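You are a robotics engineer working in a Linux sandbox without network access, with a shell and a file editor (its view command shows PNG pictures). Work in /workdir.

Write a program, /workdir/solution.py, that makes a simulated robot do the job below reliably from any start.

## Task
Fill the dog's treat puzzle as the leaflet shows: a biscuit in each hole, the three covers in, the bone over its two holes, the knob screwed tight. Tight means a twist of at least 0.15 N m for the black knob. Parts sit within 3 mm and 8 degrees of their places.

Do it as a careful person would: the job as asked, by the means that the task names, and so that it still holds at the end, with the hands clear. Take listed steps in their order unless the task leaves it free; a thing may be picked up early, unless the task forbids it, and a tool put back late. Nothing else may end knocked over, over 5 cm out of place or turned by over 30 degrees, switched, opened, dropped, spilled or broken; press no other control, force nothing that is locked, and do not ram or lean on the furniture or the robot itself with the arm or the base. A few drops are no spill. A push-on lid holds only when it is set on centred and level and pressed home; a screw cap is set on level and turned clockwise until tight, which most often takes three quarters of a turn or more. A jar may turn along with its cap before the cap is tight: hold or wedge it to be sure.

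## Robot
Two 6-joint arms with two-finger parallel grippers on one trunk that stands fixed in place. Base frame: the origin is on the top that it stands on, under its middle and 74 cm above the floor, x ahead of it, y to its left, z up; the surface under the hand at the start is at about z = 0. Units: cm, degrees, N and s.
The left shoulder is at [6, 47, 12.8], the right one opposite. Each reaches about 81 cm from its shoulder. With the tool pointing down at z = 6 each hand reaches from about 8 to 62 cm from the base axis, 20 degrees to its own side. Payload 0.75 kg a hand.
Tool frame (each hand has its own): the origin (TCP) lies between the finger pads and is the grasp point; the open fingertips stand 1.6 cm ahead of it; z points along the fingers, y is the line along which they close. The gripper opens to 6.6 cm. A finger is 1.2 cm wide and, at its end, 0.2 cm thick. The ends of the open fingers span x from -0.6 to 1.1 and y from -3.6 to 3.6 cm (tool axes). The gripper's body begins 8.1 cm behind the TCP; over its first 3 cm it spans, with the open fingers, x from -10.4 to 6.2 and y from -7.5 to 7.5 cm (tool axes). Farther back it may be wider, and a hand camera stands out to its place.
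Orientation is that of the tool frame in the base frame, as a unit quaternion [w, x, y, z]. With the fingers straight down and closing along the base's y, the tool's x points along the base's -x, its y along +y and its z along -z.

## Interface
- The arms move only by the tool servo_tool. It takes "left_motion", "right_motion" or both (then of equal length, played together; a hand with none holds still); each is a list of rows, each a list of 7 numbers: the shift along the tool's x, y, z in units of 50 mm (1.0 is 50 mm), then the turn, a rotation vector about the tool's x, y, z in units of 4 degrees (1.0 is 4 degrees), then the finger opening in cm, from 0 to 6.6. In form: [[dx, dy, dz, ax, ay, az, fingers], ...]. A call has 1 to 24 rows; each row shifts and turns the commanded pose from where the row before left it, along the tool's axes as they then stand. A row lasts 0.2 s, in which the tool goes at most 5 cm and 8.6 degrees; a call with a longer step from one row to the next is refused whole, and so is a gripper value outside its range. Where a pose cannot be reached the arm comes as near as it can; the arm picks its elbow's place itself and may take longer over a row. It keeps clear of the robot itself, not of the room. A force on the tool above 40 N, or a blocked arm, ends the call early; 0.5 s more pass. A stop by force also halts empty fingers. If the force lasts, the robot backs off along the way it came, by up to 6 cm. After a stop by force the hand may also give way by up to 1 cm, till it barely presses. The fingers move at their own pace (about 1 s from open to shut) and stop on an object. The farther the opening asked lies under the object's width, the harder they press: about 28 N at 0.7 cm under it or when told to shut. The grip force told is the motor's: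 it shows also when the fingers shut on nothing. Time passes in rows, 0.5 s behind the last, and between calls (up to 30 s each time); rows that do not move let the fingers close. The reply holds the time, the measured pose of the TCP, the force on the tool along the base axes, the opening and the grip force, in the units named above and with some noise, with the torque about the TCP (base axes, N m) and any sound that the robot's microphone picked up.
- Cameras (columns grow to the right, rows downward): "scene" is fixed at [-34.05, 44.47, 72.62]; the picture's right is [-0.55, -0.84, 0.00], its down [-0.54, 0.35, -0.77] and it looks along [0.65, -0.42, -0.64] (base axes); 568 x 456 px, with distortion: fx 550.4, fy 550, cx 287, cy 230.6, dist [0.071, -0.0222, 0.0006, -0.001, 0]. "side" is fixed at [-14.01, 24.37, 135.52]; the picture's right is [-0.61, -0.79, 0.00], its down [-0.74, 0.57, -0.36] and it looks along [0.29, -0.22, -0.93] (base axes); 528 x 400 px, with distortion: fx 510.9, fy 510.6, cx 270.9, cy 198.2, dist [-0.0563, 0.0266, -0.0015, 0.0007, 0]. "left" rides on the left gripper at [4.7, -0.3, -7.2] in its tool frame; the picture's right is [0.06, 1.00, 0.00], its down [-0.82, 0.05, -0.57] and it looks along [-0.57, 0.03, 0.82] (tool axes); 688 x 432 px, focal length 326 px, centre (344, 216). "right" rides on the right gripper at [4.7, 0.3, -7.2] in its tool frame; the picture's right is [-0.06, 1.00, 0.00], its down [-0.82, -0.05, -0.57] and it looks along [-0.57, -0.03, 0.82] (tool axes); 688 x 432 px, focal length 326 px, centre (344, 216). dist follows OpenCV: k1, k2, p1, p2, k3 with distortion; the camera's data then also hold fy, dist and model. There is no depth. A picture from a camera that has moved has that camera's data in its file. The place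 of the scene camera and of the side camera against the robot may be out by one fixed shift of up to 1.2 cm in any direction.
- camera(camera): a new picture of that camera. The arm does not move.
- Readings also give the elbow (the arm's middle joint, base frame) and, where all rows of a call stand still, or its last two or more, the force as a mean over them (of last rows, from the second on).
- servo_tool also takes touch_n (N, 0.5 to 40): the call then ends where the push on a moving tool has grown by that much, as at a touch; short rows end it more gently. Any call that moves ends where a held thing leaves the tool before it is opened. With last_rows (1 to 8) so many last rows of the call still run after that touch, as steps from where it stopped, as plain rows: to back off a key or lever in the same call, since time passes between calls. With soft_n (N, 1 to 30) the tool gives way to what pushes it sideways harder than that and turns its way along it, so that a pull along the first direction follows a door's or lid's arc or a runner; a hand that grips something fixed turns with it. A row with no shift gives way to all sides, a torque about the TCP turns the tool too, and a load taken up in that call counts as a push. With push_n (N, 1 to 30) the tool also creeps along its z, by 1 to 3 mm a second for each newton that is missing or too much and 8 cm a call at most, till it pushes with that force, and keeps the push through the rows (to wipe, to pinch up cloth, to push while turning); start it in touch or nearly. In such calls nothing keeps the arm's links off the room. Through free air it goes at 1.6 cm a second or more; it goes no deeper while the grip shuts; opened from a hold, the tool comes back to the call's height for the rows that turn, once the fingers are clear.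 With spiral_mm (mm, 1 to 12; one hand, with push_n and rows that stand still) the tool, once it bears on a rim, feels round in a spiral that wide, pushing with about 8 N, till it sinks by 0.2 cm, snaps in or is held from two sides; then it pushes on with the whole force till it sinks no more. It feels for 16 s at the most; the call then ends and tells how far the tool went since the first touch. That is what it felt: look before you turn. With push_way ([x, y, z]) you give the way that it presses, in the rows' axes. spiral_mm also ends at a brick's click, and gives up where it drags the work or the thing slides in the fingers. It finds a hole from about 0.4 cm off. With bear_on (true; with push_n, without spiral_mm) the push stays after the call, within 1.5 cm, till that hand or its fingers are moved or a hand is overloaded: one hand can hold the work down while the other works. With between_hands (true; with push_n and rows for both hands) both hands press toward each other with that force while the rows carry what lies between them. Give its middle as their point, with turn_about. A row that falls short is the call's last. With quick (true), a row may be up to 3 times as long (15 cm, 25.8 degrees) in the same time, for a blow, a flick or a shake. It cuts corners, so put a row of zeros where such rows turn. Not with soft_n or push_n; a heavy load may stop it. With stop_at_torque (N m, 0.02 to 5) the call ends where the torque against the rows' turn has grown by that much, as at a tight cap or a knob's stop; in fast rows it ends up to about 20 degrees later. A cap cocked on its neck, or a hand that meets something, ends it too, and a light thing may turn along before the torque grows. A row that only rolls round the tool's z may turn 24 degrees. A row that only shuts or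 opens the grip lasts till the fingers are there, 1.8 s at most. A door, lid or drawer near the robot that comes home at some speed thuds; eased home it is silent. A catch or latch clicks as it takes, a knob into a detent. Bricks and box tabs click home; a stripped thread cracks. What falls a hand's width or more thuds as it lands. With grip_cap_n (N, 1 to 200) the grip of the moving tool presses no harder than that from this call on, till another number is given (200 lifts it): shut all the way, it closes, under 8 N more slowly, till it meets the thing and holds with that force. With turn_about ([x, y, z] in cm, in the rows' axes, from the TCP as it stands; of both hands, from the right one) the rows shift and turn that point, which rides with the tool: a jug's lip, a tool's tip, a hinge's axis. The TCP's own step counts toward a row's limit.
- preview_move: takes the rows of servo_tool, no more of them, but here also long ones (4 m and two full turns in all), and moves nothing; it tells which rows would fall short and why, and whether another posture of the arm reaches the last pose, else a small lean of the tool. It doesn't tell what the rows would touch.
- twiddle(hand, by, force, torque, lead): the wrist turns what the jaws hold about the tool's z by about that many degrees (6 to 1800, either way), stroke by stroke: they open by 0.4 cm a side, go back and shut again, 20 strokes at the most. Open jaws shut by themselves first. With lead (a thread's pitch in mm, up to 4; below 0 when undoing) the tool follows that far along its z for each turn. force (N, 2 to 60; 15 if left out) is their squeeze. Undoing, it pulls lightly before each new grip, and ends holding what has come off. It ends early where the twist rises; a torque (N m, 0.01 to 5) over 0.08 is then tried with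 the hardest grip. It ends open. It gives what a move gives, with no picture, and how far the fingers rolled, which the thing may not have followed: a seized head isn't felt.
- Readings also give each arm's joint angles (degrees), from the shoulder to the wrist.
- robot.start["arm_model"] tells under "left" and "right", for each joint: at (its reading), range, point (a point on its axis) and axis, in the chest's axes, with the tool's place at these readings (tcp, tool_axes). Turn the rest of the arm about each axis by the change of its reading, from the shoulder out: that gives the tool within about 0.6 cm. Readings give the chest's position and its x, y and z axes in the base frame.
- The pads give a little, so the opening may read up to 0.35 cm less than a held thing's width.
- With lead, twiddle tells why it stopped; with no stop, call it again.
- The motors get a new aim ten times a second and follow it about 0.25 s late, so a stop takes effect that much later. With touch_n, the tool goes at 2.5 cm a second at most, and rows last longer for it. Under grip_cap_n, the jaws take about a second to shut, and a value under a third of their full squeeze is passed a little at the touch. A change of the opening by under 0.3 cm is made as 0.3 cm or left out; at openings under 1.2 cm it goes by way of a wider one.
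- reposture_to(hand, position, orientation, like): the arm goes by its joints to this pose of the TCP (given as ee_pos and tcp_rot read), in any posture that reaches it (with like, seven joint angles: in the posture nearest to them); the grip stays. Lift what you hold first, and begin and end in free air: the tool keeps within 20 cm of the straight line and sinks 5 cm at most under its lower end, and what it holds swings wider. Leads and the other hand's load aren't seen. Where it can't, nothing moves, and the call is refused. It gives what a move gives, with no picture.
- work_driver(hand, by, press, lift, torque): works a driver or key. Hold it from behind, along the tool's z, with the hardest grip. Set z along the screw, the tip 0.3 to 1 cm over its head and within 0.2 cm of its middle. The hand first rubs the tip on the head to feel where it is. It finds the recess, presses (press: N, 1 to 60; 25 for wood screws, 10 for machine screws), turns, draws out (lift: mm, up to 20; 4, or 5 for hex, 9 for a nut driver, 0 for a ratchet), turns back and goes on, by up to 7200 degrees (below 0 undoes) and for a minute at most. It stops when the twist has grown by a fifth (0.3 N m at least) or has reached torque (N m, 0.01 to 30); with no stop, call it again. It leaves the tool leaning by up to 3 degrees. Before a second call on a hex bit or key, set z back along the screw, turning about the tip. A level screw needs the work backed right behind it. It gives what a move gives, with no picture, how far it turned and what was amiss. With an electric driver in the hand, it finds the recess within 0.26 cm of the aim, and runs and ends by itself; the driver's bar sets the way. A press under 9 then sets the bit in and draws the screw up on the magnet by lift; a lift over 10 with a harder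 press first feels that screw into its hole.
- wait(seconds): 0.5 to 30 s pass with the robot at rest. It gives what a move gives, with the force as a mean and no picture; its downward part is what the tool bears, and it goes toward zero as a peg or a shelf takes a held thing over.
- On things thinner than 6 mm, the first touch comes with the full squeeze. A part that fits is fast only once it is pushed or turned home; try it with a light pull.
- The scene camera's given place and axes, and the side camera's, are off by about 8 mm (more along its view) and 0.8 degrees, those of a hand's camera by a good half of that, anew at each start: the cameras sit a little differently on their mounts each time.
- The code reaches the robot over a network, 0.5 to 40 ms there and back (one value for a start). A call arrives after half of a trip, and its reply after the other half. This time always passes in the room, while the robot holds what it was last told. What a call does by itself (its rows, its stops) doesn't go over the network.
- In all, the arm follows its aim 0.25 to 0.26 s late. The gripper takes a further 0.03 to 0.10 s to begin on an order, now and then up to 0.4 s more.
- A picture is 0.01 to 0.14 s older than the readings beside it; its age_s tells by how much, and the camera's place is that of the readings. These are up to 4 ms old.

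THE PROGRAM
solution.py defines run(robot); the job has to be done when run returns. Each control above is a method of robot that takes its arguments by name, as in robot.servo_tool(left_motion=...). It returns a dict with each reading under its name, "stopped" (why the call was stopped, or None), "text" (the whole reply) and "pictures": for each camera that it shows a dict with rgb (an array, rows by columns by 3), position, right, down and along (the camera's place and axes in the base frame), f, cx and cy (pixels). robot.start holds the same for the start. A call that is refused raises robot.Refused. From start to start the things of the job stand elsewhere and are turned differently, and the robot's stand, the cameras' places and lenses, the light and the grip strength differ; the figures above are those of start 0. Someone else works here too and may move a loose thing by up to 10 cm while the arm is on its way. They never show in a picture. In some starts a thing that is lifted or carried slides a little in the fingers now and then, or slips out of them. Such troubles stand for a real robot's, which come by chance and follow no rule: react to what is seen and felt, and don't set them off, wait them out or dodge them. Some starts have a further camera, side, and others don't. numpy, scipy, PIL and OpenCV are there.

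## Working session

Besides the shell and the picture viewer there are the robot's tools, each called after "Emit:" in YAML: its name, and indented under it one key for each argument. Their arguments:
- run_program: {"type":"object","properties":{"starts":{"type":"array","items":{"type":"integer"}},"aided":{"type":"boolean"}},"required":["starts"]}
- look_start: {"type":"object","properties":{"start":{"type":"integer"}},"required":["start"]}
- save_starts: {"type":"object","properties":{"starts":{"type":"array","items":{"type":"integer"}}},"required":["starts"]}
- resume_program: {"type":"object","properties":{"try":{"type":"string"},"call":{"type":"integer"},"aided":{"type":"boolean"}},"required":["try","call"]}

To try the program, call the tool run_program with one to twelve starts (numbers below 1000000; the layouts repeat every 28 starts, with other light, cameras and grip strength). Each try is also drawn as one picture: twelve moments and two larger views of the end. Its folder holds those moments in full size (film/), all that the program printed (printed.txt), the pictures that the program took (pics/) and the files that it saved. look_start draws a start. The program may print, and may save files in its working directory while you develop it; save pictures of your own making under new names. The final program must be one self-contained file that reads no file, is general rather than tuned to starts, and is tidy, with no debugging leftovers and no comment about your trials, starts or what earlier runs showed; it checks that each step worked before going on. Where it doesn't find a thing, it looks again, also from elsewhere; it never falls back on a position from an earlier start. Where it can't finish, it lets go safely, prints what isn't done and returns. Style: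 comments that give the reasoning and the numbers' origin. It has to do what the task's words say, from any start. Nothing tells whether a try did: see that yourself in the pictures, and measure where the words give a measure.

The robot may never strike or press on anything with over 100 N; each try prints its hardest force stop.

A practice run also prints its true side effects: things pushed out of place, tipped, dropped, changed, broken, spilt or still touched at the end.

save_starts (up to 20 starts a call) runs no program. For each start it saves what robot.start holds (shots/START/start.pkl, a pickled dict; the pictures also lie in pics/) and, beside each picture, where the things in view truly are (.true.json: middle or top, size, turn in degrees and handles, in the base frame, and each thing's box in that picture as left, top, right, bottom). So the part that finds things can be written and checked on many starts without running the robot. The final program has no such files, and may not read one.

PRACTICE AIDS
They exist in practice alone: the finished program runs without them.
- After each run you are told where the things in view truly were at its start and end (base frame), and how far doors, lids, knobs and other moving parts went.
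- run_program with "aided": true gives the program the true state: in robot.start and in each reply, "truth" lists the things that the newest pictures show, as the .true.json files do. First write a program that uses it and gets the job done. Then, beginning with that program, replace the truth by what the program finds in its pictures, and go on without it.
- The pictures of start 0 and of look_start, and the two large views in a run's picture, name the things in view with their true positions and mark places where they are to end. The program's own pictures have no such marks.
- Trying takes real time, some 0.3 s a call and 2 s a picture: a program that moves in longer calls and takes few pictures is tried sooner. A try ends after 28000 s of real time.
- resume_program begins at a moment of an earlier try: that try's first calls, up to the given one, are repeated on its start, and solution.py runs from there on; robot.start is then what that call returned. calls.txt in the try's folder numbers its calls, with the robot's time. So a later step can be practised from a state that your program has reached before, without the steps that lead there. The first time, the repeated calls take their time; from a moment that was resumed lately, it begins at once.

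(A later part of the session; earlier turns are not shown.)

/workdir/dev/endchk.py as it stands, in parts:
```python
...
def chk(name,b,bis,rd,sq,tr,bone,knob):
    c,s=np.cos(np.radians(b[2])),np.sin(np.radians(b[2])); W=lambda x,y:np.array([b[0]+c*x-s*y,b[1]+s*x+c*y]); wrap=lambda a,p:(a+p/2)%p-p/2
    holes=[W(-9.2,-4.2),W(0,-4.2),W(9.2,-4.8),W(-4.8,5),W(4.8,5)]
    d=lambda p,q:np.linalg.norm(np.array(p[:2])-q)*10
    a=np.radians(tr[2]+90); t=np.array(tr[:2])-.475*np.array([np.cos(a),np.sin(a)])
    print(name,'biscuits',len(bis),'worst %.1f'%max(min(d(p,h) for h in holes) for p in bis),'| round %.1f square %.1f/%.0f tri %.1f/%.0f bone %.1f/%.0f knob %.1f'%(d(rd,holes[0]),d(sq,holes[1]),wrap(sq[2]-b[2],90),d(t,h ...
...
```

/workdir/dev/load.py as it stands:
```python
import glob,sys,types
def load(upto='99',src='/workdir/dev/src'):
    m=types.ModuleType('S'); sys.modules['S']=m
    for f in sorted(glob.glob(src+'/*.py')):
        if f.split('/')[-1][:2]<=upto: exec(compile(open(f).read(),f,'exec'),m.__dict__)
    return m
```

```bash
cd /workdir/dev
python - <<'EOF'
from endchk import chk
chk(612,(23.1,-3.1,88),[(27,-12.5),(28.1,6),(17.9,-7.8),(27.3,-3.3)],(27,-12.4),(27.2,-3.3,88),(28.4,5.5,-151),(18.1,-2.9,-91),(18.1,-3))
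chk(613,(23.4,-10.5,-87),[(19.1,-19.9),(28.6,-15),(19.2,-10.7),(18.7,-1.4),(28.1,-5.4)],(18.7,-1.5),(19.3,-10.6,93),(18.9,-19.5,33),(28.4,-10.1,-87),(28.4,-10.2))
chk(614,(35.4,6.7,97),[(39.6,7.3),(29.9,10.7),(31.1,1.3),(40.8,-1.8),(39,16.4)],(40.8,-1.9),(39.6,7.3,-83),(39.3,16,-143),(30.5,6.1,-83),(30.5,6))
chk(615,(26.9,3.2,-29),[(24.8,-.4),(16.8,4),(32.7,-5.3),(33.5,5.3),(25.1,10)],(16.8,4),(24.8,-.5,151),(32.9,-5.7,-149),(29.3,7.6,151),(29.3,7.6))
chk(616,(32.5,2.9,-102),[(28.4,3.8),(30.2,12.9),(25.9,-5),(38.4,6.7),(36.4,-2.8)],(30.4,12.8),(28.5,3.8,-102),(25.8,-4.6,18),(37.5,1.9,78),(37.4,1.9))
chk(617,(20.2,2.8,-95),[(14.6,-5.8),(16,3),(24.7,-2.5),(25.6,7),(16.8,12.4)],(16.8,12.4),(16,3.1,85),(14.9,-5.9,-95),(25.2,2.3,84),(25.1,2.3))
chk(618,(30.1,-4.8,-92),[(25.8,-4.4),(25,-13.6),(35.3,-.2),(34.9,-9.7),(26.2,4.6)],(26.3,4.6),(26,-4.6,88),(25.4,-13.8,-91),(35.1,-5,-92),(35.1,-4.9))
chk(619,(34.6,-4.3,-75),[(38.1,1.6),(40.7,-7.6),(32.4,-14.5),(30.5,-5.4),(28.1,3.4)],(28.1,3.4),(30.5,-5.5,-165),(32.1,-14.1,45),(39.4,-3,106),(39.4,-3))
chk(620,(30.8,-15.1,-13),[(36.7,-11.4),(20.9,-17),(38.6,-22),(27.2,-9.2),(29.7,-19.3)],(20.9,-17),(29.8,-19.2,-103),(38.1,-22.1,107),(32,-10.3,-14),(32,-10.3))
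chk(621,(28.7,1.5,-93),[(34,6.1),(33.3,-3.4),(24.5,1.7),(23.3,-7.4),(24.9,11)],(25,10.9),(24.5,1.7,87),(23.2,-6.9,27),(33.6,1.3,-93),(33.7,1.3))
chk(622,(30.6,5.3,-90),[(25.8,-3.9),(26.5,14.4),(35.6,10.1),(35.5,.6),(26.5,5.3)],(26.5,14.6),(26.4,5.4,90),(26.3,-3.8,-90),(35.7,5.3,90),(35.6,5.3))
chk(623,(32.1,-4.3,-89),[(27.7,4.9),(27.4,-13.7),(37,.6),(27.9,-4.4),(37.1,-8.9)],(27.7,4.8),(27.8,-4.3,-180),(27.1,-14,151),(37.1,-4.2,-88),(37.1,-4.2))
EOF
OMP_NUM_THREADS=1 timeout 400 python c14.py ../runs/050_start612 ../runs/050_start613
```

```text
612 biscuits 4 worst 1.4 | round 0.5 square 1.1/0 tri 0.5/1 bone 0.3/1 knob 0.7
613 biscuits 5 worst 1.3 | round 0.4 square 1.5/0 tri 0.8/0 bone 1.4/0 knob 0.4
614 biscuits 5 worst 1.6 | round 1.1 square 0.9/0 tri 0.5/0 bone 0.6/0 knob 1.1
615 biscuits 5 worst 1.8 | round 0.2 square 0.7/0 tri 1.7/0 bone 0.4/0 knob 0.4
616 biscuits 5 worst 1.7 | round 1.0 square 1.1/0 tri 0.7/0 bone 1.2/0 knob 0.4
617 biscuits 5 worst 1.7 | round 0.7 square 0.7/0 tri 2.1/0 bone 0.7/-1 knob 1.0
618 biscuits 5 worst 2.7 | round 1.0 square 1.1/0 tri 0.7/1 bone 0.3/0 knob 0.7
619 biscuits 5 worst 1.2 | round 1.2 square 1.2/0 tri 0.9/0 bone 0.3/1 knob 0.3
620 biscuits 5 worst 1.9 | round 1.2 square 0.6/0 tri 1.7/0 bone 1.0/-1 knob 1.0
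621 biscuits 5 worst 2.1 | round 0.1 square 0.2/0 tri 1.1/0 bone 1.1/0 knob 0.6
622 biscuits 5 worst 1.4 | round 1.4 square 1.0/0 tri 1.0/0 bone 1.0/0 knob 0.0
623 biscuits 5 worst 1.4 | round 0.5 square 1.2/-1 tri 1.3/0 bone 0.1/1 knob 0.1
612 0.3(n4) 0.0(n3) 1.0(n2) 0.4(n1) -
613 0.6(n5) 0.4(n5) 0.3(n1) 0.3(n1) -
```

View /workdir/runs/050_start613/film.png

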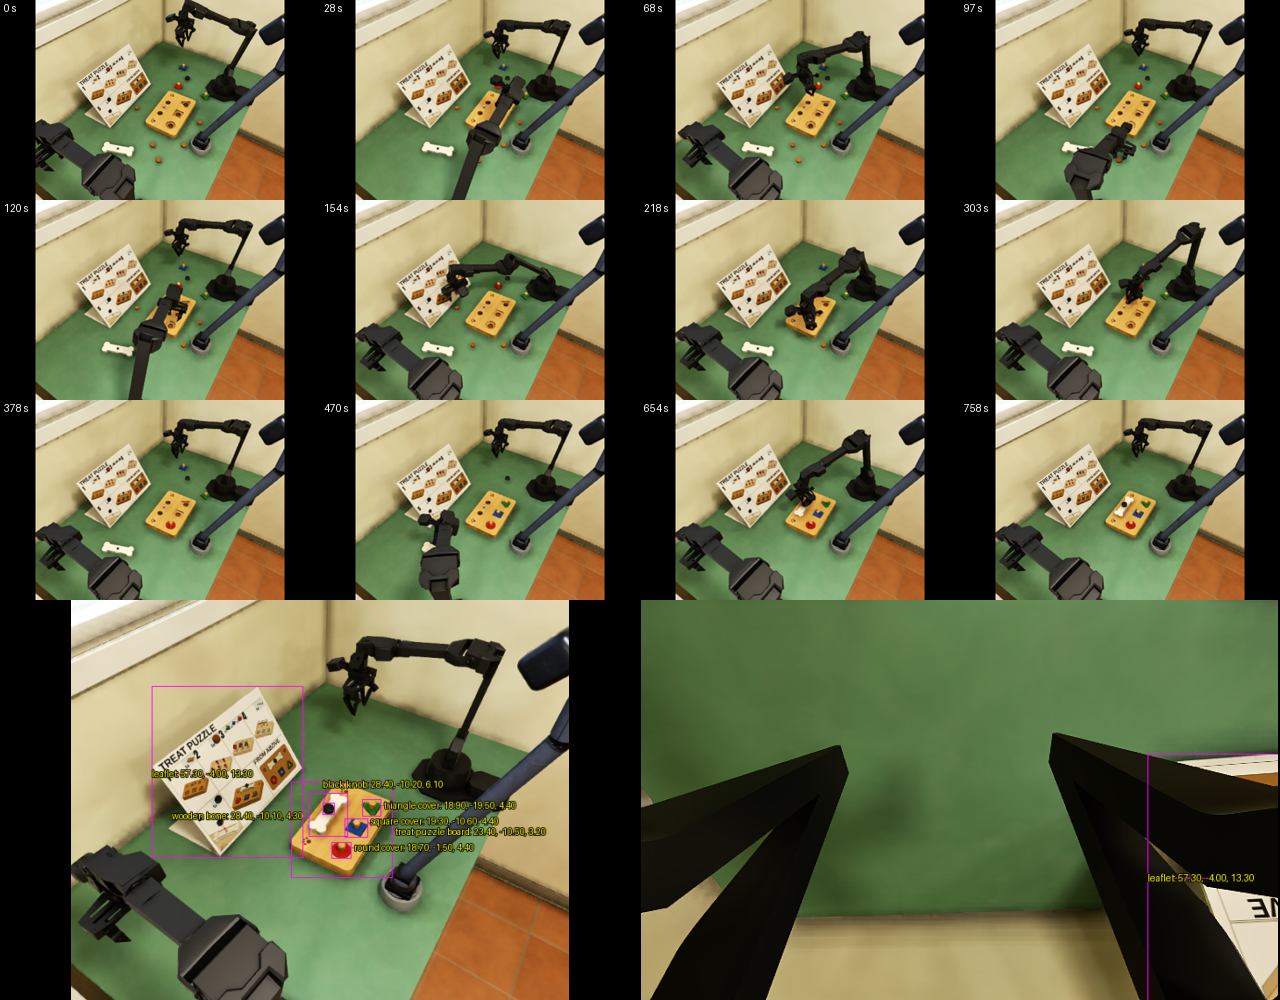

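```bash
cd /workdir/dev; sed -i 's/k>215/k>290/' c14.py; OMP_NUM_THREADS=1 timeout 500 python c14.py ../runs/050_start612 ../runs/050_start618; ls ../runs/050_start612/film/
```

```text
612 0.3(n6) 0.0(n5) 0.9(n4) 0.5(n3) 0.6(n1)
618 0.2(n1) 2.2(n1) 1.5(n1) - -
00_0s.png
01_32s.png
02_63s.png
03_104s.png
04_131s.png
05_162s.png
06_203s.png
07_256s.png
08_319s.png
09_423s.png
10_526s.png
11_651s.png
```

Emit:
run_program:
  starts: [624,625,626,627,628,629,630,631,632,633,634,635]
  aided: false

```text
start 624: the program ran to its end; ended at 661 s after 438 calls; force stops 1, the hardest at 55 N; side effects: none; picture: runs/051_start624/film.png
truly, at the start (base frame, cm): treat puzzle board middle [19.9, -1.1, 3.2], turned -76.0 degrees; round dog biscuit middle [46.5, 3.4, 0.8], turned 101.0 degrees; round dog biscuit middle [43.7, 8.7, 0.8], turned 77.0 degrees; round dog biscuit middle [47.2, -1.8, 0.8], turned 124.0 degrees; round dog biscuit middle [24.5, 29.8, 0.8], turned 91.0 degrees; round dog biscuit middle [8.4, 20.2, 0.8], turned 166.0 degrees; round cover middle [34.7, -24.6, 1.7], turned 166.0 degrees; square cover middle [32.0, -46.0, 1.7], turned -146.0 degrees; triangle cover middle [39.2, -11.1, 1.7], turned 28.0 degrees; wooden bone middle [35.5, 29.6, 0.8], turned -29.0 degrees; black knob middle [46.4, -29.0, 1.1], turned 32.0 degrees; leaflet middle [63.0, -1.3, 13.3], turned -96.0 degrees
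truly, at the end (base frame, cm): treat puzzle board middle [22.3, 7.6, 3.2], turned -74.0 degrees; round dog biscuit middle [25.9, 13.5, 1.8], turned 82.0 degrees; round dog biscuit middle [20.1, -2.6, 1.8], turned 50.0 degrees; round dog biscuit middle [28.4, 4.4, 1.8], turned 128.0 degrees; round dog biscuit middle [18.3, 6.5, 1.8], turned 56.0 degrees; round dog biscuit middle [15.9, 15.3, 1.8], turned 133.0 degrees; round cover middle [15.8, 15.5, 4.4], turned -137.0 degrees; square cover middle [18.3, 6.5, 4.4], turned -74.0 degrees; triangle cover middle [19.8, -2.1, 4.4], turned 45.0 degrees; wooden bone middle [27.1, 9.0, 4.3], turned -75.0 degrees; black knob middle [27.2, 9.0, 6.1], turned 53.0 degrees
biscuit under the round cover: the left arm was stopped: stopped in row 3 (left hand): the force on the tool passed its limit at 55 N (the readings are from after the stop); the commanded pose is now the measured one
Done: all parts sit in their places and the knob is tight.

start 625: the program ran to its end; ended at 604 s after 399 calls; force stops 0; side effects: none; picture: runs/051_start625/film.png
truly, at the start (base frame, cm): treat puzzle board middle [32.2, 6.0, 3.2], turned -85.0 degrees; round dog biscuit middle [25.8, 29.7, 0.8], turned -10.0 degrees; round dog biscuit middle [22.9, 38.0, 0.8], turned 55.0 degrees; round dog biscuit middle [32.3, 30.0, 0.8], turned -18.0 degrees; round dog biscuit middle [46.3, -1.7, 0.8], turned -160.0 degrees; round dog biscuit middle [46.0, 32.8, 0.8], turned -2.0 degrees; round cover middle [43.1, -17.8, 1.7], turned -37.0 degrees; square cover middle [32.8, -15.8, 1.7], turned 116.0 degrees; triangle cover middle [19.2, -32.8, 1.7], turned 102.0 degrees; wooden bone middle [38.2, 31.6, 0.8],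 turned -89.0 degrees; black knob middle [25.5, -23.2, 1.1], turned 1.0 degrees; leaflet middle [63.0, -0.7, 13.3], turned -94.0 degrees
truly, at the end (base frame, cm): treat puzzle board middle [32.2, 6.1, 3.2], turned -84.0 degrees; round dog biscuit middle [28.0, 5.7, 1.8], turned -30.0 degrees; round dog biscuit middle [27.2, 14.6, 1.8], turned 19.0 degrees; round dog biscuit middle [28.3, -3.7, 1.8], turned -52.0 degrees; round dog biscuit middle [37.6, 1.5, 1.8], turned -129.0 degrees; round dog biscuit middle [36.7, 11.3, 1.8], turned -39.0 degrees; round cover middle [27.1, 14.7, 4.4], turned -2.0 degrees; square cover middle [28.0, 5.7, 4.4], turned 96.0 degrees; triangle cover middle [28.2, -3.9, 4.4], turned 156.0 degrees; wooden bone middle [37.2, 6.6, 4.3], turned -84.0 degrees; black knob middle [37.2, 6.6, 6.1], turned -17.0 degrees
Done: all parts sit in their places and the knob is tight.

start 626: the program ran to its end; ended at 658 s after 443 calls; force stops 0; side effects: none; picture: runs/051_start626/film.png
truly, at the start (base frame, cm): treat puzzle board middle [24.6, -1.4, 3.2], turned 31.0 degrees; round dog biscuit middle [9.5, 30.1, 0.8], turned -3.0 degrees; round dog biscuit middle [20.0, 35.8, 0.8], turned -121.0 degrees; round dog biscuit middle [40.6, 35.0, 0.8], turned -18.0 degrees; round dog biscuit middle [28.4, 20.3, 0.8], turned 27.0 degrees; round dog biscuit middle [15.0, 29.0, 0.8], turned -24.0 degrees; round cover middle [44.9, -26.4, 1.7], turned -165.0 degrees; square cover middle [11.8, -24.7, 1.7], turned -17.0 degrees; triangle cover middle [32.2, -28.1, 1.7], turned 77.0 degrees; wooden bone middle [51.0, 26.3, 0.8], turned -68.0 degrees; black knob middle [38.4, -35.4, 1.1], turned 23.0 degrees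; leaflet middle [61.4, -14.3, 13.3], turned -89.0 degrees
truly, at the end (base frame, cm): treat puzzle board middle [24.6, -1.4, 3.2], turned 31.0 degrees; round dog biscuit middle [26.6, -5.1, 1.8], turned 8.0 degrees; round dog biscuit middle [34.9, -0.9, 1.8], turned -141.0 degrees; round dog biscuit middle [26.2, 5.2, 1.8], turned -56.0 degrees; round dog biscuit middle [18.7, -9.7, 1.8], turned 9.0 degrees; round dog biscuit middle [18.0, 0.3, 1.8], turned -37.0 degrees; round cover middle [18.8, -9.6, 4.4], turned -94.0 degrees; square cover middle [26.7, -5.0, 4.4], turned -60.0 degrees; triangle cover middle [34.8, -1.3, 4.4], turned 151.0 degrees; wooden bone middle [22.1, 2.9, 4.3], turned -150.0 degrees; black knob middle [22.0, 2.9, 6.1], turned 54.0 degrees; leaflet middle [61.4, -14.3, 13.3], turned -89.0 degrees
Done: all parts sit in their places and the knob is tight.

start 627: the program ran to its end; ended at 699 s after 463 calls; force stops 0; side effects: none; picture: runs/051_start627/film.png
truly, at the start (base frame, cm): treat puzzle board middle [28.2, -7.4, 3.2], turned -92.0 degrees; round dog biscuit middle [48.3, 1.2, 0.8], turned 29.0 degrees; round dog biscuit middle [19.1, 11.5, 0.8], turned 13.0 degrees; round dog biscuit middle [40.2, 16.8, 0.8], turned 67.0 degrees; round dog biscuit middle [16.8, 33.9, 0.8], turned 170.0 degrees; round dog biscuit middle [35.1, 16.7, 0.8], turned -129.0 degrees; round cover middle [44.9, -22.7, 1.7], turned -147.0 degrees; square cover middle [7.2, -15.8, 1.7], turned 133.0 degrees; triangle cover middle [25.7, -44.7, 1.7], turned 65.0 degrees; wooden bone middle [36.8, 29.1, 0.8], turned 10.0 degrees; black knob middle [33.3, -31.3, 1.1], turned 11.0 degrees; leaflet middle [62.3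, -8.3, 13.3], turned -89.0 degrees
truly, at the end (base frame, cm): treat puzzle board middle [27.8, -8.0, 3.2], turned -94.0 degrees; round dog biscuit middle [22.3, -16.8, 1.8], turned 35.0 degrees; round dog biscuit middle [24.3, 1.5, 1.8], turned 15.0 degrees; round dog biscuit middle [33.2, -3.5, 1.8], turned 39.0 degrees; round dog biscuit middle [32.5, -13.1, 1.8], turned -145.0 degrees; round dog biscuit middle [23.7, -7.5, 1.8], turned -153.0 degrees; round cover middle [24.3, 1.4, 4.4], turned -112.0 degrees; square cover middle [23.7, -7.7, 4.4], turned 86.0 degrees; triangle cover middle [22.1, -17.2, 4.4], turned 147.0 degrees; wooden bone middle [32.8, -8.3, 4.3], turned -93.0 degrees; black knob middle [32.8, -8.3, 6.1], turned 16.0 degrees; leaflet middle [62.3, -8.3, 13.3], turned -89.0 degrees
Done: all parts sit in their places and the knob is tight.

start 628: the program ran to its end; ended at 708 s after 455 calls; force stops 0; side effects: none; picture: runs/051_start628/film.png
truly, at the start (base frame, cm): treat puzzle board middle [34.9, 6.6, 3.2], turned -96.0 degrees; round dog biscuit middle [8.2, 14.2, 0.8], turned -141.0 degrees; round dog biscuit middle [13.7, 19.1, 0.8], turned -125.0 degrees; round dog biscuit middle [35.6, 29.9, 0.8], turned 30.0 degrees; round dog biscuit middle [27.0, 26.7, 0.8], turned -63.0 degrees; round dog biscuit middle [10.3, 33.3, 0.8], turned -178.0 degrees; round cover middle [6.5, -10.3, 1.7], turned -77.0 degrees; square cover middle [34.2, -31.0, 1.7], turned 89.0 degrees; triangle cover middle [16.3, -6.9, 1.7], turned -92.0 degrees; wooden bone middle [39.1, 50.8, 0.8], turned 73.0 degrees; black knob middle [45.4, -25.4, 1.1], turned 55.0 degrees; leaflet middle [59.0, 6.3, 13.3], turned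 -88.0 degrees
truly, at the end (base frame, cm): treat puzzle board middle [34.8, 6.7, 3.2], turned -95.0 degrees; round dog biscuit middle [29.1, -2.0, 1.8], turned -146.0 degrees; round dog biscuit middle [30.6, 7.0, 1.8], turned -112.0 degrees; round dog biscuit middle [31.5, 16.2, 1.8], turned -68.0 degrees; round dog biscuit middle [39.3, 1.5, 1.8], turned -47.0 degrees; round cover middle [31.6, 16.3, 4.4], turned -53.0 degrees; square cover middle [30.6, 7.0, 4.4], turned 85.0 degrees; triangle cover middle [29.6, -2.1, 4.4], turned -96.0 degrees; wooden bone middle [39.8, 6.2, 4.3], turned -96.0 degrees; black knob middle [39.8, 6.2, 6.1], turned -29.0 degrees; leaflet middle [59.0, 6.3, 13.3], turned -88.0 degrees
Done: all parts sit in their places and the knob is tight.

start 629: the program ran to its end; ended at 719 s after 468 calls; force stops 0; side effects: none; picture: runs/051_start629/film.png
truly, at the start (base frame, cm): treat puzzle board middle [25.3, -4.1, 3.2], turned -177.0 degrees; round dog biscuit middle [7.7, 26.3, 0.8], turned 157.0 degrees; round dog biscuit middle [40.6, 23.8, 0.8], turned 131.0 degrees; round dog biscuit middle [19.6, 24.5, 0.8], turned -153.0 degrees; round dog biscuit middle [37.7, 13.2, 0.8], turned -49.0 degrees; round dog biscuit middle [43.4, 14.2, 0.8], turned -39.0 degrees; round cover middle [40.8, -46.9, 1.7], turned 134.0 degrees; square cover middle [32.2, -21.4, 1.7], turned 70.0 degrees; triangle cover middle [28.5, -34.4, 1.7], turned -50.0 degrees; wooden bone middle [30.8, 31.5, 0.8], turned -178.0 degrees; black knob middle [13.2, -27.7, 1.1], turned 159.0 degrees; leaflet middle [58.4, -11.5, 13.3], turned -83.0 degrees
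truly, at the end (base frame, cm): treat puzzle board middle [25.3, -4.1, 3.2], turned -177.0 degrees; round dog biscuit middle [20.8, -9.3, 1.8], turned 92.0 degrees; round dog biscuit middle [34.3, 0.6, 1.8], turned -154.0 degrees; round dog biscuit middle [15.9, 0.3, 1.8], turned -66.0 degrees; round dog biscuit middle [30.3, -8.9, 1.8], turned -100.0 degrees; round cover middle [34.2, 0.4, 4.4], turned -163.0 degrees; square cover middle [25.1, 0.0, 4.4], turned 93.0 degrees; triangle cover middle [16.2, 0.5, 4.4], turned -58.0 degrees; wooden bone middle [25.5, -9.2, 4.3], turned -177.0 degrees; black knob middle [25.5, -9.1, 6.1], turned 130.0 degrees; leaflet middle [58.4, -11.5, 13.3], turned -83.0 degrees
biscuit under the triangle cover: there is no room to grip the biscuit this way
first biscuit under the bone: the biscuit is not where it was
first biscuit under the bone: the biscuit is not where it was
Done: all parts sit in their places and the knob is tight.

start 630: the program ran to its end; ended at 647 s after 441 calls; force stops 0; side effects: none; picture: runs/051_start630/film.png
truly, at the start (base frame, cm): treat puzzle board middle [25.3, 12.3, 3.2], turned -92.0 degrees; round dog biscuit middle [18.2, 44.9, 0.8], turned -94.0 degrees; round dog biscuit middle [16.9, 39.7, 0.8], turned 126.0 degrees; round dog biscuit middle [6.0, 19.8, 0.8], turned -153.0 degrees; round dog biscuit middle [12.6, 32.4, 0.8], turned -23.0 degrees; round dog biscuit middle [21.5, 33.0, 0.8], turned -85.0 degrees; round cover middle [10.5, 13.1, 1.7], turned 176.0 degrees; square cover middle [24.4, -24.4, 1.7], turned 12.0 degrees; triangle cover middle [29.2, -13.7, 1.7], turned -51.0 degrees; wooden bone middle [24.8, 44.4, 0.8], turned -90.0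 degrees; black knob middle [5.8, -25.3, 1.1], turned -6.0 degrees; leaflet middle [56.1, 13.4, 13.3], turned -88.0 degrees
truly, at the end (base frame, cm): treat puzzle board middle [25.3, 12.3, 3.2], turned -92.0 degrees; round dog biscuit middle [30.1, 7.3, 1.8], turned -144.0 degrees; round dog biscuit middle [30.4, 17.0, 1.8], turned 102.0 degrees; round dog biscuit middle [20.2, 3.3, 1.8], turned -133.0 degrees; round dog biscuit middle [21.5, 21.6, 1.8], turned -14.0 degrees; round dog biscuit middle [21.2, 12.5, 1.8], turned -106.0 degrees; round cover middle [21.5, 21.5, 4.4], turned -166.0 degrees; square cover middle [21.1, 12.4, 4.4], turned -2.0 degrees; triangle cover middle [20.6, 3.2, 4.4], turned -91.0 degrees; wooden bone middle [30.3, 12.1, 4.3], turned -92.0 degrees; black knob middle [30.3, 12.1, 6.1], turned -149.0 degrees; leaflet middle [56.1, 13.4, 13.3], turned -88.0 degrees
Done: all parts sit in their places and the knob is tight.

start 631: the program ran to its end; ended at 668 s after 441 calls; force stops 0; side effects: none; picture: runs/051_start631/film.png
truly, at the start (base frame, cm): treat puzzle board middle [23.3, 6.0, 3.2], turned -174.0 degrees; round dog biscuit middle [18.0, 23.1, 0.8], turned -31.0 degrees; round dog biscuit middle [18.3, 42.2, 0.8], turned -2.0 degrees; round dog biscuit middle [14.4, 36.7, 0.8], turned -82.0 degrees; round dog biscuit middle [34.7, 44.4, 0.8], turned 33.0 degrees; round dog biscuit middle [43.6, 27.7, 0.8], turned 66.0 degrees; round cover middle [46.2, -29.2, 1.7], turned 26.0 degrees; square cover middle [34.2, -30.7, 1.7], turned 39.0 degrees; triangle cover middle [33.1, -15.5, 1.7], turned 138.0 degrees; wooden bone middle [36.3, 26.8, 0.8], turned -86.0 degrees; black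 knob middle [18.3, -27.4, 1.1], turned 50.0 degrees; leaflet middle [63.3, 6.5, 13.3], turned -84.0 degrees
truly, at the end (base frame, cm): treat puzzle board middle [23.2, 5.8, 3.2], turned -175.0 degrees; round dog biscuit middle [18.8, 0.3, 1.8], turned -51.0 degrees; round dog biscuit middle [13.6, 9.7, 1.8], turned -52.0 degrees; round dog biscuit middle [23.0, 10.0, 1.8], turned -32.0 degrees; round dog biscuit middle [32.0, 10.7, 1.8], turned 30.0 degrees; round cover middle [32.1, 10.7, 4.4], turned 54.0 degrees; square cover middle [22.9, 10.0, 4.4], turned 95.0 degrees; triangle cover middle [13.7, 9.3, 4.4], turned -175.0 degrees; wooden bone middle [23.7, 0.8, 4.3], turned 5.0 degrees; black knob middle [23.7, 0.8, 6.1], turned 39.0 degrees
biscuit under the round cover: the biscuit is not where it was
Done: all parts sit in their places and the knob is tight.

start 632: the program ran to its end; ended at 682 s after 439 calls; force stops 0; side effects: none; picture: runs/051_start632/film.png
truly, at the start (base frame, cm): treat puzzle board middle [24.3, -4.3, 3.2], turned -90.0 degrees; round dog biscuit middle [25.3, 22.3, 0.8], turned 64.0 degrees; round dog biscuit middle [45.8, 27.3, 0.8], turned -90.0 degrees; round dog biscuit middle [10.8, -1.0, 0.8], turned 132.0 degrees; round dog biscuit middle [32.8, 19.9, 0.8], turned 26.0 degrees; round dog biscuit middle [17.9, 31.4, 0.8], turned -166.0 degrees; round cover middle [30.7, -36.9, 1.7], turned -6.0 degrees; square cover middle [3.9, -32.0, 1.7], turned 174.0 degrees; triangle cover middle [2.4, -11.4, 1.7], turned 104.0 degrees; wooden bone middle [5.3, 28.0, 0.8], turned 90.0 degrees; black knob middle [39.5, 2.0, 1.1], turned -172.0 degrees; leaflet middle [56.8, -0.3, 13.3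], turned -86.0 degrees
truly, at the end (base frame, cm): treat puzzle board middle [24.3, -4.2, 3.2], turned -90.0 degrees; round dog biscuit middle [20.1, -4.3, 1.8], turned 45.0 degrees; round dog biscuit middle [19.5, -13.4, 1.8], turned -178.0 degrees; round dog biscuit middle [29.3, 0.5, 1.8], turned 6.0 degrees; round dog biscuit middle [20.2, 5.0, 1.8], turned 174.0 degrees; round cover middle [20.2, 5.0, 4.4], turned 43.0 degrees; square cover middle [20.1, -4.1, 4.4], turned 180.0 degrees; triangle cover middle [19.9, -13.4, 4.4], turned -90.0 degrees; wooden bone middle [29.3, -4.2, 4.3], turned 89.0 degrees; black knob middle [29.3, -4.3, 6.1], turned 106.0 degrees
knob: the knob is not where it was
Done: all parts sit in their places and the knob is tight.

start 633: the program ran to its end; ended at 675 s after 454 calls; force stops 0; side effects: none; picture: runs/051_start633/film.png
truly, at the start (base frame, cm): treat puzzle board middle [28.3, 5.4, 3.2], turned 1.0 degrees; round dog biscuit middle [51.5, 34.0, 0.8], turned -86.0 degrees; round dog biscuit middle [9.0, 24.0, 0.8], turned -180.0 degrees; round dog biscuit middle [44.0, 31.0, 0.8], turned 50.0 degrees; round dog biscuit middle [20.3, 28.4, 0.8], turned 98.0 degrees; round dog biscuit middle [39.4, 39.5, 0.8], turned 165.0 degrees; round cover middle [35.7, -19.3, 1.7], turned -77.0 degrees; square cover middle [33.2, -38.4, 1.7], turned -54.0 degrees; triangle cover middle [17.8, -18.8, 1.7], turned 114.0 degrees; wooden bone middle [35.9, 27.6, 0.8], turned -100.0 degrees; black knob middle [49.9, -30.7, 1.1], turned 32.0 degrees; leaflet middle [58.6, 2.8, 13.3], turned -99.0 degrees
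truly, at the end (base frame, cm): treat puzzle board middle [28.2, 5.5, 3.2], turned 2.0 degrees; round dog biscuit middle [23.1, 10.4, 1.8], turned -146.0 degrees; round dog biscuit middle [37.3, 1.1, 1.8], turned -147.0 degrees; round dog biscuit middle [32.9, 10.7, 1.8], turned 24.0 degrees; round dog biscuit middle [19.1, 1.0, 1.8], turned 96.0 degrees; round cover middle [19.2, 1.0, 4.4], turned -46.0 degrees; square cover middle [28.4, 1.4, 4.4], turned 2.0 degrees; triangle cover middle [37.1, 0.8, 4.4], turned 123.0 degrees; wooden bone middle [28.0, 10.6, 4.3], turned 2.0 degrees; black knob middle [28.0, 10.5, 6.1], turned 62.0 degrees
round cover: the round cover does not sit right
Done: all parts sit in their places and the knob is tight.

start 634: the program ran to its end; ended at 672 s after 454 calls; force stops 0; side effects: none; picture: runs/051_start634/film.png
truly, at the start (base frame, cm): treat puzzle board middle [31.5, 2.3, 3.2], turned -82.0 degrees; round dog biscuit middle [39.7, 25.6, 0.8], turned -111.0 degrees; round dog biscuit middle [19.1, 29.6, 0.8], turned 138.0 degrees; round dog biscuit middle [46.0, 39.1, 0.8], turned 36.0 degrees; round dog biscuit middle [40.7, 30.6, 0.8], turned -5.0 degrees; round dog biscuit middle [34.9, 38.3, 0.8], turned -101.0 degrees; round cover middle [25.4, -22.8, 1.7], turned 62.0 degrees; square cover middle [7.8, -26.5, 1.7], turned 122.0 degrees; triangle cover middle [12.6, -1.3, 1.7], turned 15.0 degrees; wooden bone middle [2.9, 23.2, 0.8], turned 137.0 degrees; black knob middle [29.4, -31.8, 1.1], turned 134.0 degrees; leaflet middle [61.3, 2.9, 13.3], turned -99.0 degrees
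truly, at the end (base frame, cm): treat puzzle board middle [31.4, 2.4, 3.2], turned -82.0 degrees; round dog biscuit middle [27.2, 1.8, 1.8], turned -141.0 degrees; round dog biscuit middle [35.6, 7.8, 1.8], turned 140.0 degrees; round dog biscuit middle [37.2, -1.6, 1.8], turned -5.0 degrees; round dog biscuit middle [25.9, 11.0, 1.8], turned -49.0 degrees; round dog biscuit middle [28.0, -7.3, 1.8], turned -161.0 degrees; round cover middle [25.9, 10.8, 4.4], turned 81.0 degrees; square cover middle [27.3, 1.8, 4.4], turned 99.0 degrees; triangle cover middle [27.7, -7.1, 4.4], turned 38.0 degrees; wooden bone middle [36.4, 3.1, 4.3], turned 98.0 degrees; black knob middle [36.4, 3.1, 6.1], turned 139.0 degrees
Done: all parts sit in their places and the knob is tight.

start 635: the program ran to its end; ended at 750 s after 462 calls; force stops 0; side effects: none; picture: runs/051_start635/film.png
truly, at the start (base frame, cm): treat puzzle board middle [19.4, -4.4, 3.2], turned -105.0 degrees; round dog biscuit middle [23.1, 29.6, 0.8], turned 175.0 degrees; round dog biscuit middle [37.4, 47.2, 0.8], turned 99.0 degrees; round dog biscuit middle [19.7, 23.0, 0.8], turned 36.0 degrees; round dog biscuit middle [7.8, 17.8, 0.8], turned 148.0 degrees; round dog biscuit middle [20.2, 16.0, 0.8], turned -90.0 degrees; round cover middle [24.8, -27.3, 1.7], turned -140.0 degrees; square cover middle [35.3, -28.4, 1.7], turned 109.0 degrees; triangle cover middle [20.6, -36.1, 1.7], turned -108.0 degrees; wooden bone middle [36.1, 24.5, 0.8], turned -42.0 degrees; black knob middle [43.3, -19.2, 1.1], turned 47.0 degrees; leaflet middle [63.1, 15.2, 13.3], turned -91.0 degrees
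truly, at the end (base frame, cm): treat puzzle board middle [19.4, -5.0, 3.2], turned -108.0 degrees; round dog biscuit middle [15.5, -3.7, 1.8], turned 146.0 degrees; round dog biscuit middle [22.6, -11.0, 1.8], turned 24.0 degrees; round dog biscuit middle [18.2, 5.1, 1.8], turned 19.0 degrees; round dog biscuit middle [25.7, -1.9, 1.8], turned 169.0 degrees; round dog biscuit middle [12.1, -12.3, 1.8], turned -106.0 degrees; round cover middle [18.1, 5.1, 4.4], turned -109.0 degrees; square cover middle [15.3, -3.6, 4.4], turned 163.0 degrees; triangle cover middle [12.5, -12.4, 4.4], turned -107.0 degrees; wooden bone middle [24.1, -6.4, 4.3], turned -107.0 degrees; black knob middle [24.2, -6.5, 6.1], turned 56.0 degrees; leaflet middle [63.1, 15.2, 13.3], turned -91.0 degrees
Done: all parts sit in their places and the knob is tight.
```

```bash
cd /workdir/dev
d=../runs/051_start624; ls $d; sed -n 36,75p $d/calls.txt | tr '\n' ';'; echo; ls $d/pics | grep png | tr '\n' ' ' | cut -c1-700; cat mont.py | head -30
```

```text
calls.txt
film
film.png
pics
printed.txt
solution.py
36 74.6 s servo_tool;37 74.6 s camera;38 76.8 s servo_tool;39 76.8 s camera;40 85.6 s servo_tool;41 89.6 s servo_tool;42 89.6 s camera;43 91.0 s servo_tool;44 91.1 s camera;45 92.5 s servo_tool;46 94.0 s servo_tool;47 95.3 s servo_tool;48 97.2 s servo_tool;49 99.8 s servo_tool;50 99.8 s camera;51 101.6 s servo_tool;52 101.7 s camera;53 103.1 s servo_tool;54 104.0 s servo_tool;55 105.9 s servo_tool;56 107.1 s servo_tool;57 108.4 s servo_tool;58 110.9 s servo_tool;59 111.0 s camera;60 112.2 s servo_tool;61 114.3 s servo_tool;62 114.3 s camera;63 116.6 s servo_tool;64 118.3 s servo_tool;65 118.4 s camera;66 119.6 s servo_tool;67 120.3 s servo_tool;68 121.1 s servo_tool;69 121.8 s servo_tool;70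 121.8 s camera;71 123.3 s servo_tool;72 124.1 s servo_tool;73 125.2 s servo_tool;74 126.8 s servo_tool;75 128.1 s servo_tool;
000_left.png 000_right.png 000_scene.png 000_side.png 005_left.png 008_left.png 010_left.png 013_left.png 015_left.png 018_left.png 020_left.png 023_left.png 025_left.png 029_right.png 032_right.png 034_right.png 037_right.png 039_right.png 042_right.png 044_right.png 047_right.png 049_right.png 053_left.png 056_left.png 063_left.png 065_left.png 074_left.png 077_left.png 081_left.png 086_left.png 093_left.png 095_left.png 098_left.png 106_left.png 109_left.png 117_left.png 120_left.png 122_left.png 132_left.png 135_left.png 143_left.png 146_left.png 148_left.png 158_left.png 161_left.png 166_left.png 175_left.png 179_right.png 181_right.png 194_right.png 198_right.png 211_right.png 215_left
import sys, cv2, numpy as np, os
def mont(files,out,cols=3,scale=1.0,crop=None):
    ims=[]
    for f in files:
        im=cv2.imread(f) if isinstance(f,str) else f[0]
        lab=os.path.basename(f) if isinstance(f,str) else f[1]
        if crop: im=im[crop[1]:crop[3],crop[0]:crop[2]]
        if scale!=1: im=cv2.resize(im,None,fx=scale,fy=scale,interpolation=cv2.INTER_CUBIC if scale>1 else cv2.INTER_AREA)
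        im=im.copy(); cv2.putText(im,lab,(4,im.shape[0]-6),0,0.5,(0,255,255),1); ims.append(im)
    H=max(i.shape[0] for i in ims); W=max(i.shape[1] for i in ims)
    rows=(len(ims)+cols-1)//cols; M=np.zeros((rows*H,cols*W,3),np.uint8)
    for k,im in enumerate(ims): M[k//cols*H:k//cols*H+im.shape[0],k%cols*W:k%cols*W+im.shape[1]]=im
    cv2.imwrite(out,M)
if __name__=='__main__':
    import argparse
    a=argparse.ArgumentParser(); a.add_argument('f',nargs='+'); a.add_argument('-o',default='/workdir/view/m.png'); a.add_argument('-c',type=int,default=3); a.add_argument('-s',type=float,default=1); a.add_argument('-k',type=int,nargs=4)
    a=a.parse_args(); mont(a.f,a.o,a.c,a.s,a.k)
```

```bash
cd /workdir/dev; d=../runs/051_start624; grep camera $d/calls.txt | head -30 | tr '\n' ';'; p=$d/pics; python mont.py $p/049_right.png $p/053_left.png $p/056_left.png $p/063_left.png $p/065_left.png $p/074_left.png $p/077_left.png $p/081_left.png $p/086_left.png -c 3 -s 0.62; for k in 053 056 063 065 074 077 081 086; do python -c "
import json;p=json.load(open('$p/${k}_left.json'));print('$k',p['position'],p['along'],{k:v for k,v in p.items() if 'time' in k})"; done
```

```text
4 10.1 s camera;6 13.3 s camera;8 15.7 s camera;10 20.2 s camera;12 23.5 s camera;14 28.1 s camera;16 32.4 s camera;18 36.2 s camera;20 38.2 s camera;23 46.6 s camera;25 49.7 s camera;27 54.1 s camera;29 59.0 s camera;31 61.4 s camera;33 66.5 s camera;35 70.6 s camera;37 74.6 s camera;39 76.8 s camera;42 89.6 s camera;44 91.1 s camera;50 99.8 s camera;52 101.7 s camera;59 111.0 s camera;62 114.3 s camera;65 118.4 s camera;70 121.8 s camera;76 128.1 s camera;78 131.2 s camera;80 133.0 s camera;87 142.5 s camera;053 [7.7, 24.24, 17.44] [0.0471, -0.5851, -0.8096] {}
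056 [7.78, 24.21, 11.26] [0.0382, -0.5759, -0.8166] {}
063 [4.54, 22.46, 17.46] [0.4799, -0.3658, -0.7974] {}
065 [4.48, 22.52, 11.18] [0.468, -0.3658, -0.8044] {}
074 [11.69, 10.23, 17.06] [0.1955, -0.5429, -0.8167] {}
077 [17.2, 6.3, 31.78] [0.2109, -0.5439, -0.8123] {}
081 [14.14, 19.13, 17.94] [0.1913, -0.5543, -0.81] {}
086 [14.32, 19.03, 13.44] [0.1917, -0.5424, -0.818] {}
```

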